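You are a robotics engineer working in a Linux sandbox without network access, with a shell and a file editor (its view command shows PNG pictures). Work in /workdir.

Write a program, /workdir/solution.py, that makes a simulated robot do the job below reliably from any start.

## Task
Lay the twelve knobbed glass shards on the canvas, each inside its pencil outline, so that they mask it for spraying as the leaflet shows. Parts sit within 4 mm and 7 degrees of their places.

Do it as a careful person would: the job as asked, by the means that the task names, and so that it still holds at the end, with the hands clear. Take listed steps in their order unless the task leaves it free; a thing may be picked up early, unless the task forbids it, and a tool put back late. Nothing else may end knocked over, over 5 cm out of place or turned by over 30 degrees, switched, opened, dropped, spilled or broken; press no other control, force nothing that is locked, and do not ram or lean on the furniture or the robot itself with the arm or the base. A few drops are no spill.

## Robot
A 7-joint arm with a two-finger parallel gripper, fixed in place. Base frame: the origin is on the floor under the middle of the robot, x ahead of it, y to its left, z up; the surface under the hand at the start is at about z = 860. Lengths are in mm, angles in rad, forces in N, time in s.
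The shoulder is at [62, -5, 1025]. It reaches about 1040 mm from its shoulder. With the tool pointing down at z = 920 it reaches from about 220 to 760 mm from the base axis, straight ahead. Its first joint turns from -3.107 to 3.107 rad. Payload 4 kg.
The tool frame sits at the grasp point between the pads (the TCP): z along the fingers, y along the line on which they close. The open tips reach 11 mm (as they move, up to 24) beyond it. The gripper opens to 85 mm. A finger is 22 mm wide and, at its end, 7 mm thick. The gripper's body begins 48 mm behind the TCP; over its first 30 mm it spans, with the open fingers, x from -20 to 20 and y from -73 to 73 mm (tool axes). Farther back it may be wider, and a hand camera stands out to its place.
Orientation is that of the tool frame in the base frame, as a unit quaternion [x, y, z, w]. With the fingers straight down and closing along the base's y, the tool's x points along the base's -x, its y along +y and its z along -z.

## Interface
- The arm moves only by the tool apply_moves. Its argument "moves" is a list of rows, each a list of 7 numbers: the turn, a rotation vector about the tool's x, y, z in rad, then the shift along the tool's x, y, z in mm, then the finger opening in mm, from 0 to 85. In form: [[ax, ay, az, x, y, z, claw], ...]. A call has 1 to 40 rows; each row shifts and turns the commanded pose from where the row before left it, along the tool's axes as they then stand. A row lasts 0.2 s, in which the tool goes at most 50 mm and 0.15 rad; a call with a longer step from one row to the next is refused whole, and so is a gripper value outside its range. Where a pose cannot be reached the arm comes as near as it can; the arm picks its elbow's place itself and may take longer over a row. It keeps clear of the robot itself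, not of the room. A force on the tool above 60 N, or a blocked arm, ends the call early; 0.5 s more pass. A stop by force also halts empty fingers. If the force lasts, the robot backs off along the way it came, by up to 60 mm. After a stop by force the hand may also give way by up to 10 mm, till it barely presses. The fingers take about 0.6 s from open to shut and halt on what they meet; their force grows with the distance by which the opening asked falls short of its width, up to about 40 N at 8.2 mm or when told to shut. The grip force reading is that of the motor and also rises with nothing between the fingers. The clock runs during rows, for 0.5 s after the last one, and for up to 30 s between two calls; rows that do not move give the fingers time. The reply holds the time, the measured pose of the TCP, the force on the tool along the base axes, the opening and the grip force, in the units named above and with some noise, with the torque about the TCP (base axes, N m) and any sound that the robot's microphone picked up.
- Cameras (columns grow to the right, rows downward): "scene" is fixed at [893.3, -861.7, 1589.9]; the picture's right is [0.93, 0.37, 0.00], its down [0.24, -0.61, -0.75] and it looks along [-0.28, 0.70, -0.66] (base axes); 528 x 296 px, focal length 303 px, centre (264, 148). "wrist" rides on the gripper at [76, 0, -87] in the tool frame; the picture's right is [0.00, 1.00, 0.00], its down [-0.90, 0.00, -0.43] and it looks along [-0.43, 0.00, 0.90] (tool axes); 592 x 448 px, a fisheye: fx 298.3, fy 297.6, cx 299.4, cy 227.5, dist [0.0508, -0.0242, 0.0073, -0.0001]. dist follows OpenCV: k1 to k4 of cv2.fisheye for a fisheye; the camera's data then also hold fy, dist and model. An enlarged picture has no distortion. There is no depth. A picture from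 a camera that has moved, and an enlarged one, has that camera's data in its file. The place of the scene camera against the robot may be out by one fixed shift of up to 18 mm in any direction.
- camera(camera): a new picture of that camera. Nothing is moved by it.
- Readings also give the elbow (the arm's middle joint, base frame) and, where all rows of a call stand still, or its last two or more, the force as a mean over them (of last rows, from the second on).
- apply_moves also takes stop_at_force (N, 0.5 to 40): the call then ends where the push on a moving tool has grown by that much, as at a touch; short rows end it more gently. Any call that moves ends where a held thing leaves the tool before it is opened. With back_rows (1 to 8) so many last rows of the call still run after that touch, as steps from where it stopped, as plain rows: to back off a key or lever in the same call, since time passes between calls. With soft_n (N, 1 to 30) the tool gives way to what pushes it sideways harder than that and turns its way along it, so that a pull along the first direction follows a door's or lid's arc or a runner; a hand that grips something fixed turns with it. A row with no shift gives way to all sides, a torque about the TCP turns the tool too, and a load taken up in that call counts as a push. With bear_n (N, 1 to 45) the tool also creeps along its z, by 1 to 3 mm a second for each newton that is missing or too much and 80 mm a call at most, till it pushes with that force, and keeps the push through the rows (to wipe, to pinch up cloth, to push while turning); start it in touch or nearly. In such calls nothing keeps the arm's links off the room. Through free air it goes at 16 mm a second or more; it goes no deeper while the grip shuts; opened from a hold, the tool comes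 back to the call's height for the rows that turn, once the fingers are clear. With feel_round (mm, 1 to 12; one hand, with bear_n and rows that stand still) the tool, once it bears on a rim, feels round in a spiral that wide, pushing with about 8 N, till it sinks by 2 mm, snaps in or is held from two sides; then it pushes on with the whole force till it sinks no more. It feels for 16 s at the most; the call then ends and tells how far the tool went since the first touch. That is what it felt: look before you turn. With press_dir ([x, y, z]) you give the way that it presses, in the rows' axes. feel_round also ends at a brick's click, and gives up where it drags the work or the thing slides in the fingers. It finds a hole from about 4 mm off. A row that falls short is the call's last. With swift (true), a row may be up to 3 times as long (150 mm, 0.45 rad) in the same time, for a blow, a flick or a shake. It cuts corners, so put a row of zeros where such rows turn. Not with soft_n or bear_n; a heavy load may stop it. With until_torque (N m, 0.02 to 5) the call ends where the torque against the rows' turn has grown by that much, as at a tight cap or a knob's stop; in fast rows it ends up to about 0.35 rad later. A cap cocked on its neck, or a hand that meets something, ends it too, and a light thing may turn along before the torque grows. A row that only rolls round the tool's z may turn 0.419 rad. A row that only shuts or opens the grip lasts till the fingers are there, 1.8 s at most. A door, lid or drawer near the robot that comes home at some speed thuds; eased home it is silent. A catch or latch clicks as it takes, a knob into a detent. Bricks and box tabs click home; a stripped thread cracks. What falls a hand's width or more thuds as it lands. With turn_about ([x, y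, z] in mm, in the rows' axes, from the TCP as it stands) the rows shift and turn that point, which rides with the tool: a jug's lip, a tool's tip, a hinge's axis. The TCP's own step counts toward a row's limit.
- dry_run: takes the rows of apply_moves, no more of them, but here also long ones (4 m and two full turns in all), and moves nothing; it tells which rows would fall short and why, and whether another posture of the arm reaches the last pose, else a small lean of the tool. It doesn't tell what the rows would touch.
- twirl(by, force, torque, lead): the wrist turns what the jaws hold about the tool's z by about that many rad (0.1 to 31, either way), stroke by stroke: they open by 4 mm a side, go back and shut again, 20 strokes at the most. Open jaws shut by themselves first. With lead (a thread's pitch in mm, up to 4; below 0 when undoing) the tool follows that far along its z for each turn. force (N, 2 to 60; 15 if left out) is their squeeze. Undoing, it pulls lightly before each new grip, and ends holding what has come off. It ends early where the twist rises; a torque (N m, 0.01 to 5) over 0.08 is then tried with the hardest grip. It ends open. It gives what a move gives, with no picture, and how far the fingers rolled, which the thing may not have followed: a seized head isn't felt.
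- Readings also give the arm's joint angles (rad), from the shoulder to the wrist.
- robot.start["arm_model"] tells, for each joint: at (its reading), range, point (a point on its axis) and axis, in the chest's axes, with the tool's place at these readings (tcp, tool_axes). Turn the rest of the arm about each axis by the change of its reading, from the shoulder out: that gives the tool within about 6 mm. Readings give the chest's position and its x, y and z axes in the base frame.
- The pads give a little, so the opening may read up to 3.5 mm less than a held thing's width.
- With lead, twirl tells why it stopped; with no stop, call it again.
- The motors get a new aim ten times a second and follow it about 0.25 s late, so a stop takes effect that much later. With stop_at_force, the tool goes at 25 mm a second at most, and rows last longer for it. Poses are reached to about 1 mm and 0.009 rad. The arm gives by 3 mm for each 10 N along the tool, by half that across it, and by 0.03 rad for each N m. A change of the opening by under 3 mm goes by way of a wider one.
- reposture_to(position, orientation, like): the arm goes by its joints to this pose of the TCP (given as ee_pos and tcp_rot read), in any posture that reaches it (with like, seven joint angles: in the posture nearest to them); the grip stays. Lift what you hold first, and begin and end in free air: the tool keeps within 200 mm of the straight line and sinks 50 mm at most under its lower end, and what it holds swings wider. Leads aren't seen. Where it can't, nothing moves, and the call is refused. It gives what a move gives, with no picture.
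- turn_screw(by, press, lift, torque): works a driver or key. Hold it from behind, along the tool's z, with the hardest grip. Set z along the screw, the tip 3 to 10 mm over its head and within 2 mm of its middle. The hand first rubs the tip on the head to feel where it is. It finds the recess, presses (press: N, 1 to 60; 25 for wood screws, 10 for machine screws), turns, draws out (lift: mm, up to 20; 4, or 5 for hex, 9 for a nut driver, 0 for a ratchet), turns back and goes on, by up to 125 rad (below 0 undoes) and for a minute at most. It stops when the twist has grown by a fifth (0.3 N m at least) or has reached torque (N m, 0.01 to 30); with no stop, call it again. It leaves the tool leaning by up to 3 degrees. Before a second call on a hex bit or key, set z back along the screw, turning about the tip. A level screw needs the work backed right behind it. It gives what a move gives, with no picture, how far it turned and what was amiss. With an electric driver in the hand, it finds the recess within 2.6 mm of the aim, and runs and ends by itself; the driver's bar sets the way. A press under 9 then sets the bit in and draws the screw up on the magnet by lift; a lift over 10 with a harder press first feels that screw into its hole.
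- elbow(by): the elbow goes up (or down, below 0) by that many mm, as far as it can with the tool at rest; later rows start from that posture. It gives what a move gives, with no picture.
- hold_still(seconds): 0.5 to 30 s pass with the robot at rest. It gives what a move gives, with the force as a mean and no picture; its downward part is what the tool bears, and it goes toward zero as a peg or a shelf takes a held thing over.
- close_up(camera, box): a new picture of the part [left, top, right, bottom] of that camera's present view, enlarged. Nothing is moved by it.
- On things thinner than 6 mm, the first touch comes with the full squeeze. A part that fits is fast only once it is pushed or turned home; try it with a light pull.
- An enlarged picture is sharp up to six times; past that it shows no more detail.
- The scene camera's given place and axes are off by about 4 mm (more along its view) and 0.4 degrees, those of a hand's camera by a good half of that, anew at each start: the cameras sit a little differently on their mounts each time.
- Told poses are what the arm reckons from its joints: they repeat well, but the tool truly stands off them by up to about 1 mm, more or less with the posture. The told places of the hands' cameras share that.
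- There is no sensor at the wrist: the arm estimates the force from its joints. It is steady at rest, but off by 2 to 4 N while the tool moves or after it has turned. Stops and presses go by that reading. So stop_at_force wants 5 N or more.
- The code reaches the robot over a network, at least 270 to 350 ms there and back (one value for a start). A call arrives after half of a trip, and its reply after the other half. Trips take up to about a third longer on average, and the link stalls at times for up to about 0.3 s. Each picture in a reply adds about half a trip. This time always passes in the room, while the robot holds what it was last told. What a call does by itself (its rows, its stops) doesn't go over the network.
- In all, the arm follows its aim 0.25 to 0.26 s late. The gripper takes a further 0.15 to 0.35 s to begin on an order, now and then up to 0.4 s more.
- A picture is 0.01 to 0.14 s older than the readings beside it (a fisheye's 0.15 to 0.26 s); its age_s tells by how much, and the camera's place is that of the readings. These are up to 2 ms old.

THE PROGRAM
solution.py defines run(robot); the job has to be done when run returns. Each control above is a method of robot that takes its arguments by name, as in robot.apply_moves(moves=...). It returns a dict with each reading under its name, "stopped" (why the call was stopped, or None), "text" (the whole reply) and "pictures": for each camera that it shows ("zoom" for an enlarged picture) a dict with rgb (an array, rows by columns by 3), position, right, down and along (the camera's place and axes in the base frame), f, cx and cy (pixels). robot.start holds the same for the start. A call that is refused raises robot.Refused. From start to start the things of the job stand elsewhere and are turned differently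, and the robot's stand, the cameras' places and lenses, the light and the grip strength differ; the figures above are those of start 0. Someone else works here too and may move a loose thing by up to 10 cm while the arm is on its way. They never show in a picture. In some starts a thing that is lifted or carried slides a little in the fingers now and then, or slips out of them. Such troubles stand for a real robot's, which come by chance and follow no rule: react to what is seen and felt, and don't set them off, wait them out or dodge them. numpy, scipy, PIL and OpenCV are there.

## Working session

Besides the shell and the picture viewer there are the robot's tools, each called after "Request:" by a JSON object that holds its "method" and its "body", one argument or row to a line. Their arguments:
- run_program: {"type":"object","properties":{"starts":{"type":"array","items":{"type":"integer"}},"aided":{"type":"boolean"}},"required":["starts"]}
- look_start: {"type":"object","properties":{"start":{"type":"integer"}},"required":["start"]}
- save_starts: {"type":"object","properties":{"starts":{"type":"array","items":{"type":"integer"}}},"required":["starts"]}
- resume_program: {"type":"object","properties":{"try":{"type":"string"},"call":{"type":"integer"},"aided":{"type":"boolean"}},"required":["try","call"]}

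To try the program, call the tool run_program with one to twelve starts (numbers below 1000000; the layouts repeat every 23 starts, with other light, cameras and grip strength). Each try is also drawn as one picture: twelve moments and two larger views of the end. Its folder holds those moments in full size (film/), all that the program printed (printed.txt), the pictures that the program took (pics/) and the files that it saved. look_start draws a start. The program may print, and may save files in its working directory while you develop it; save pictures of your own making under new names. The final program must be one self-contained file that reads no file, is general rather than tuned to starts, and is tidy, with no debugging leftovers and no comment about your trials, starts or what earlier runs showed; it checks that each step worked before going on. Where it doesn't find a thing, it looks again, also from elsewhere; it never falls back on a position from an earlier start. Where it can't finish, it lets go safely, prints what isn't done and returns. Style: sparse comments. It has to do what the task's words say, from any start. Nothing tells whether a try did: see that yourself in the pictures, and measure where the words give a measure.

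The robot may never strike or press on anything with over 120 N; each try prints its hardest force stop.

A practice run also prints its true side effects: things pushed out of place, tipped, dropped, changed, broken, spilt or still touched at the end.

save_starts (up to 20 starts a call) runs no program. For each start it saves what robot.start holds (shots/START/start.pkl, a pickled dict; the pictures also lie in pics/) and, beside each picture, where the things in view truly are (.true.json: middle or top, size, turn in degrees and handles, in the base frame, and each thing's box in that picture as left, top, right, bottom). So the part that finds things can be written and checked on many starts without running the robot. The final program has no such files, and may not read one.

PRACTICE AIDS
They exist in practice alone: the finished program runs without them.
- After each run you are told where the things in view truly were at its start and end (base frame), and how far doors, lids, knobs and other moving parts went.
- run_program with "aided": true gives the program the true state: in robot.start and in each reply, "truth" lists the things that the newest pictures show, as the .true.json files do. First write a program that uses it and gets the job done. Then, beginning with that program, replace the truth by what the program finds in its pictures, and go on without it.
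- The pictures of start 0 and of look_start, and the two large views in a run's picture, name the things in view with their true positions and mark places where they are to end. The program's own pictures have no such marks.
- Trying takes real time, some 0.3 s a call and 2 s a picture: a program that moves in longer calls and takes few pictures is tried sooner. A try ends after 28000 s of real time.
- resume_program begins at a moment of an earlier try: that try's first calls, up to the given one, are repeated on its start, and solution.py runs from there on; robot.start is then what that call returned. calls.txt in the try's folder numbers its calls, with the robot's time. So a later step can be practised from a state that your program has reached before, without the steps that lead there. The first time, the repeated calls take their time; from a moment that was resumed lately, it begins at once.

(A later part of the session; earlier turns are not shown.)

```bash
cd /workdir && cat src/c_plan.py
```

```text
def hand_balls(gap):
    """The hand as balls (x, y, z, radius) in the tool's frame."""
    tip, inner = tip_reach(gap), gap / 2
    finger = np.vstack([grid([-7.5, 0, 7.5], [inner + 4], [tip - 4, tip - 12, tip - 20], [4.5]),
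                        grid([-3, 3], [inner + 8], [tip - 15], [6]),
                        grid([-3, 3], [inner + 9], [tip - 30], [9]),
                        grid([-8, 8], [inner + 12], [tip - 50], [14]),
                        [(0, inner + 32, tip - 60, 17), (0, 50, -68, 25), (55, 25, -160, 30)]])
    body = [(0, 0, -78, 38), (0, 0, -115, 43), (76, 0, -100, 27), (50, 0, -125, 28)]
    wrist = grid([0], [0], [-160, -200, -240, -280, -315], [49])
    return np.vstack([finger, finger * (1, -1, 1, 1), body, wrist])


def pointing(yaw, pitch):
    """The tool pointing down, its x along `yaw`, then pitched so that the camera rises."""
    return frame(turn=np.multiply.outer(yaw, Z)) @ DOWN @ frame(turn=np.multiply.outer(pitch, Y))


def grips(pitches):
    """Tool poses in a shard's frame that pinch its knob with the tips just off the glass."""
    yaw, pitch = grid(np.arange(36) * np.pi / 18, pitches).T
    crossing = 15.0
    tip_height = 2.5 + 11 * abs(np.sin(pitch))
    back = tip_reach(2 * KNOB_R) - (crossing - tip_height) / np.cos(pitch)
    return frame(Z * crossing) @ pointing(yaw, pitch) @ frame(-np.outer(back, Z)), pitch


def outside(*excesses):
    """Signed distance to a solid, from the distances beyond its bounds along each axis."""
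    excesses = np.array(np.broadcast_arrays(*excesses))
    return norm(np.maximum(excesses, 0), axis=0) + np.minimum(excesses.max(0), 0)


class Arm:
    """Foresees the arm's posture: left to itself, it turns its joints as little as it can."""

    def __init__(self, start):
        model, chest = start["arm_model"], start["chest position"]
        self.rest, self.ranges = np.array(model["at"]), np.array(model["range"])
        self.joints, self.axes = np.add(model["point"], chest), unit(np.array(model["axis"]))
        self.tool = frame(np.add(model["tcp"], chest), turn_of(tool_of(start)))

    def forward(self, angles):
        links = frame(self.joints, self.axes * (angles - self.rest)[:, None]) @ frame(-self.joints)
        chain = np.array(list(accumulate(links, np.matmul)))
        return (chain[-1] @ self.tool, placed(chain, self.joints[:, None])[:, 0],
                turned(chain, self.axes[:, None])[:, 0])

    def follow(self, angles, tools):
        """Elbow, wrist and joint angles at each pose of a trail."""
        angles, postures = np.array(angles), []
        tool, joints, axes = self.forward(angles)
        for goal in tools:
            for _ in range(2):
                slopes = np.hstack([np.cross(axes, origin(tool) - joints), axes]).T
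                lack = np.r_[origin(goal) - origin(tool), turn_of(goal @ inv(tool))]
                angles = angles + np.clip(np.linalg.pinv(slopes) @ lack, -0.4, 0.4)
                tool, joints, axes = self.forward(angles)
            postures.append((joints[3], joints[5], angles))
        return map(np.array, zip(*postures))

    def slack(self, angles):
        """The room to the joints' ends, scaled to compare with clearances."""
        return 150 * ((self.ranges - angles[..., None]) * (-1, 1)).min((1, 2))

    def winds_up(self, angles, tools):
        """Whether the trail would twist the upper arm round or lean it far back."""
        _, _, angles = self.follow(angles, tools)
        return abs(angles[:, 2]).max() > 1.3 or angles[:, 1].min() < -0.5


class Room:
    """What the arm can reach and what it must keep off."""

    TIGHT, ROOMY, AMPLE = 4.0, 16.0, 22.0

    def __init__(self, arm):
        self.shoulder = np.append(arm.joints[0, :2], arm.joints[1, 2])
        chain = np.vstack([arm.joints[1::2], origin(arm.tool)])
        self.upper, self.fore, self.hand = norm(np.diff(chain, axis=0), axis=1)
        self.table = TABLE_Z
        self.canvas = self.leaflet = None
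        self.cans = []
        self.random = np.random.default_rng(0)

    def bearing(self, points):
        return np.arctan2(points[..., 1] - self.shoulder[1], points[..., 0] - self.shoulder[0])

    def posture(self, tools):
        """Elbow (at its highest), wrist, slack to the joints' ends and wrist roll."""
        wrist = origin(tools) - tools[:, :3, 2] * self.hand
        stretch = norm(wrist - self.shoulder, axis=1)
        way = unit(wrist - self.shoulder)
        ahead = (self.upper ** 2 - self.fore ** 2 + stretch ** 2) / (2 * stretch)
        rise = np.sqrt(np.maximum(self.upper ** 2 - ahead ** 2, 0))
        elbow = self.shoulder + way * ahead[:, None] + unit(Z - way * way[:, 2:]) * rise[:, None]
        forearm = unit(wrist - elbow)
        hinge = unit(np.cross(forearm, tools[:, :3, 2]))
        bend = np.arccos(np.clip(dot(forearm, tools[:, :3, 2]), -1, 1))
        roll = np.arctan2(dot(hinge, tools[:, :3, 0]), -dot(hinge, tools[:, :3, 1]))
        slack = np.min([2 * (self.upper + self.fore - 6 - stretch), stretch - 280,
                        250 * (2.02 - bend), 150 * (bend - 0.2), 100 * (2.85 - abs(roll)),
                        60 * dot(hinge, unit(np.cross(Z, way)))], axis=0)
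        return elbow, wrist, slack, roll

    def to_leaflet(self, points):
        x, y, z = np.moveaxis(placed(inv(self.leaflet), points), -1, 0)
        side = np.stack([x, z], -1)
        corners = np.array([(0, 0), LEAFLET_TOP, (-LEAFLET_DEEP, 0)])
        near, within = np.inf, True
        for a, b in zip(corners, corners[1:]):
            share = np.clip((side - a) @ (b - a) / dot(b - a, b - a), 0, 1)
            near = np.minimum(near, norm(side - a - share[..., None] * (b - a), axis=-1))
            within &= (side - a) @ (b[1] - a[1], a[0] - b[0]) < 0
        return outside(np.where(within, -near, near), abs(y) - LEAFLET_HALF)

    def to_tall(self, points):
        distance = np.full(points.shape[:-1], np.inf)
        if self.leaflet is not None:
            distance = self.to_leaflet(points)
        for foot in self.cans:
            off = points - foot
            can = outside(norm(off[..., :2], axis=-1) - CAN_R - 3, off[..., 2] - CAN_H)
            distance = np.minimum(distance, can)
        return distance

    def to_low(self, points, shards):
        distance = points[..., 2] - self.table
        if self.canvas is not None:
            x, y, z = np.moveaxis(placed(inv(self.canvas), points), -1, 0)
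            distance = np.minimum(distance, outside(abs(x) - FRAME[0], abs(y) - FRAME[1], z))
        low = points[..., 2] < self.table + 120
        for pose in shards:
            x, y, z = placed(inv(pose), points[low]).T
            knob = outside(np.hypot(x, y) - KNOB_R, abs(z - KNOB_H / 2) - KNOB_H / 2)
            distance[low] = np.minimum(distance[low], knob)
        return distance

    def arm_clearance(self, elbow, wrist, slack):
        shares = np.linspace(0.2, 1, 25)[:, None]
        arm = np.hstack([self.shoulder + (elbow - self.shoulder)[:, None] * shares,
                         elbow[:, None] + (wrist - elbow)[:, None] * shares[::3]])
        return np.minimum(slack, self.to_tall(arm).min(1) - 47)

    def upright_clearance(self, tools):
        """The arm's room with its elbow raised, which may leave it a little to either side."""
        elbow, wrist, slack, _ = self.posture(tools)
        sway = unit(np.cross(Z, wrist - self.shoulder)) * 45
        return np.minimum(self.arm_clearance(elbow + sway, wrist, slack),
                          self.arm_clearance(elbow - sway, wrist, slack))

    def clearance(self, tools, gap, shards, load=None):
        """The least room at each tool pose; a mm beside low things counts as four."""
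        balls = hand_balls(gap)
        if load is not None:
            balls = np.vstack([balls, np.c_[load, np.zeros(len(load))]])
        hand, radii = placed(tools, balls[:, :3]), balls[:, 3]
        return np.min([self.upright_clearance(tools),
                       (self.to_tall(hand) - radii).min(1),
                       4 * (self.to_low(hand, shards) - radii).min(1)], axis=0)

    def cost(self, tools, clearance, least=TIGHT):
        """How awkward each tool pose is; infinite where there is no room."""
        squeeze = 1 - ramp(clearance, self.TIGHT, self.AMPLE)
        roll = self.posture(tools)[3]
        return np.where(clearance < least, np.inf, 3 * squeeze ** 2 + 0.1 * roll ** 2)

    def coordinates(self, tool):
        """A tool pose as place, lean, and yaw from its bearing: these blend without a wrap."""
        axis = np.cross(-Z, tool[:3, 2])
        lean = unit(axis) * np.arctan2(norm(axis), -tool[2, 2])
        yaw = yaw_of(frame(turn=-Z * self.bearing(origin(tool))) @ frame(turn=-lean) @ tool)
        return np.r_[origin(tool), lean, yaw]

    def poses(self, coordinates):
        yaw = coordinates[:, 6] + self.bearing(coordinates)
        return frame(coordinates[:, :3], coordinates[:, 3:6]) @ pointing(yaw, 0 * yaw)

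    def detours(self, a, b):
        up, out = np.eye(7)[2], np.eye(7)[0]
        yield []
        for lift, swing in product((0, 30, 70, 130, 220), (0, 1, 2)):
            top = max(a[2], b[2]) + lift
            over = [end + up * (top - end[2]) for end in (a, b)]
            front = max(a[0], b[0], self.shoulder[0] + 400 + 60 * swing)
            around = [end + out * (front - end[0]) for end in over] if swing else []
            yield over[:1] + around + over[1:]
        for _ in range(150):
            ends = [a + up * self.random.uniform(0, 60), b + up * self.random.uniform(0, 60)]
            middle = a + (b - a) * self.random.random(7) + up * self.random.uniform(0, 200)
            yield [ends[0], middle + self.random.normal(0, (90, 90, 0, 0.2, 0.2, 0, 0.5)), ends[1]]

    def route(self, start, goal, gap, shards, load=None):
        """Way points from `start` to `goal` with room all along, or None."""
        ends = self.clearance(np.array([start, goal]), gap, shards, load).min()
        a, b = self.coordinates(start), self.coordinates(goal)
        best, most = None, min(self.TIGHT, ends) - 2
        for detour in self.detours(a, b):
            stops = np.array([a, *detour, b])
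            trail = np.vstack([np.linspace(p, q, steps(p, q, 7, 0.07) + 1)
                               for p, q in zip(stops, stops[1:])])
            room = self.clearance(self.poses(trail), gap, shards, load).min()
            if room > most:
                best, most = stops[1:], room
            if room >= min(self.AMPLE, ends) - 2:
                break
        return None if best is None else self.poses(best)


def steps(a, b, length, angle):
    turn = norm(b[3:6] - a[3:6]) + abs(b[6] - a[6])
    return int(max(norm(b[:3] - a[:3]) / length, turn / angle)) + 1
```

```bash
cd /workdir && python3 - <<'EOF'
import glob,cv2,numpy as np
T=[]
for d in sorted(glob.glob('runs/020_*')):
    f=sorted(glob.glob(d+'/pics/*.png'))[-2:]
    im=np.hstack([cv2.resize(cv2.imread(x),(250,250)) for x in f])
    cv2.putText(im,d.split('start')[1],(4,16),0,.55,(0,0,255),2); T.append(im)
cv2.imwrite('v/end020.png',np.vstack([np.hstack(T[i:i+3]) for i in range(0,12,3)]))
EOF
md5sum solution.py runs/020_start322012/solution.py runs/019_start46000/solution.py; cat runs/019_*/printed.txt runs/020_*/printed.txt | sort | uniq -c
```

```text
4da929b1d74e970760365ec3b53383a2  solution.py
4da929b1d74e970760365ec3b53383a2  runs/020_start322012/solution.py
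4da929b1d74e970760365ec3b53383a2  runs/019_start46000/solution.py
     24 All twelve shards lie inside their outlines.
      4 Trying again: the shard is not where it was.
```

View /workdir/v/end020.png

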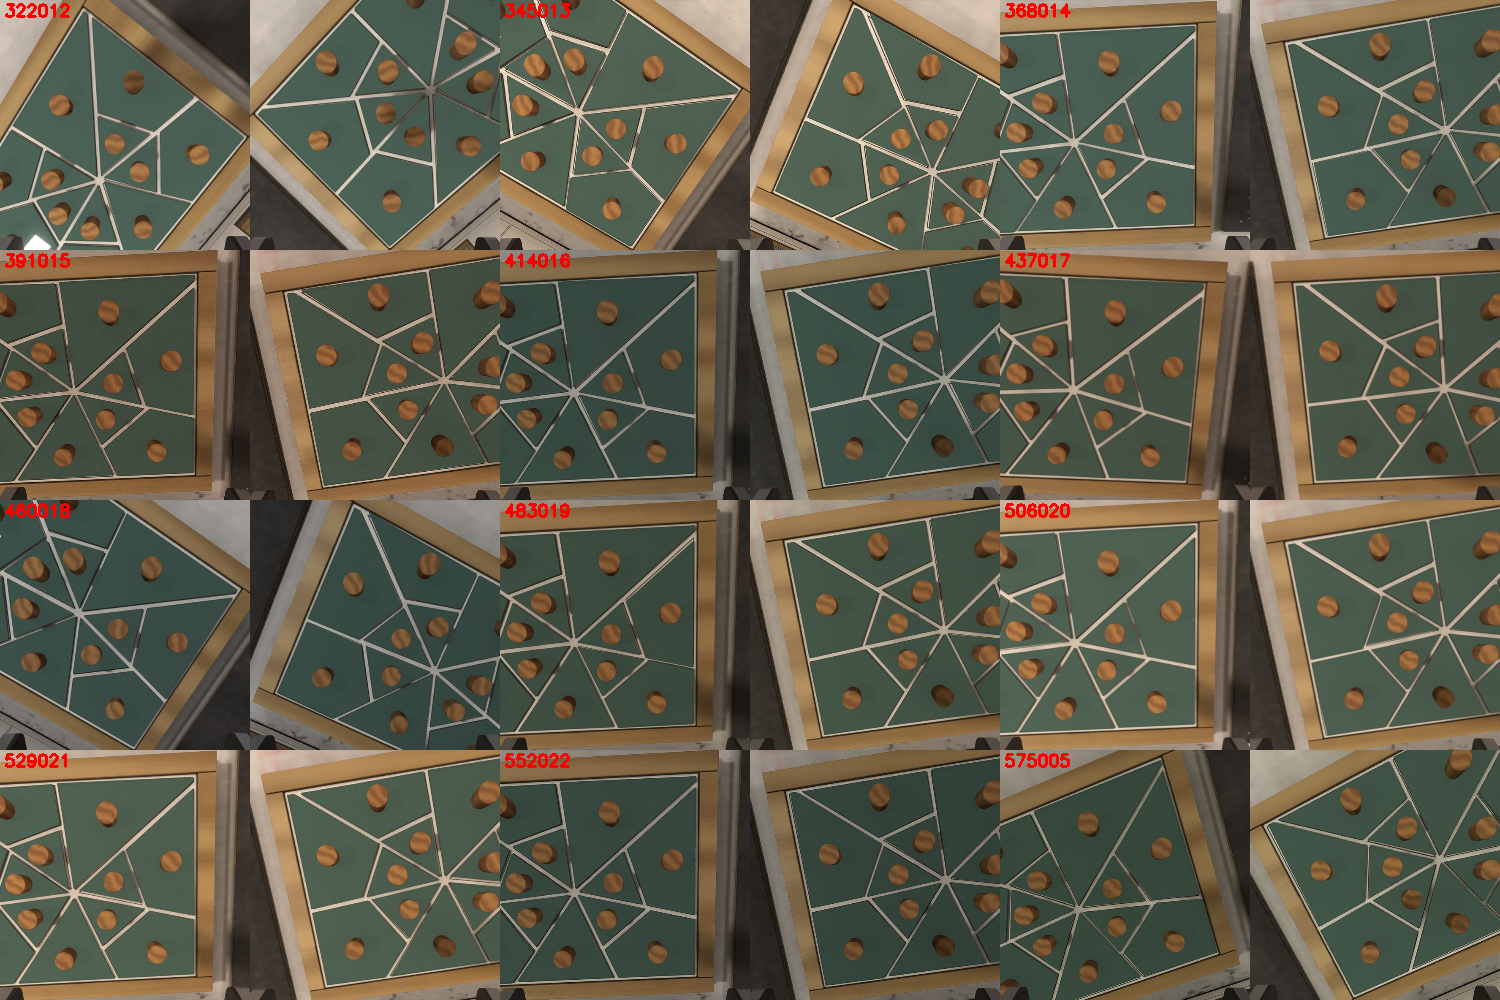

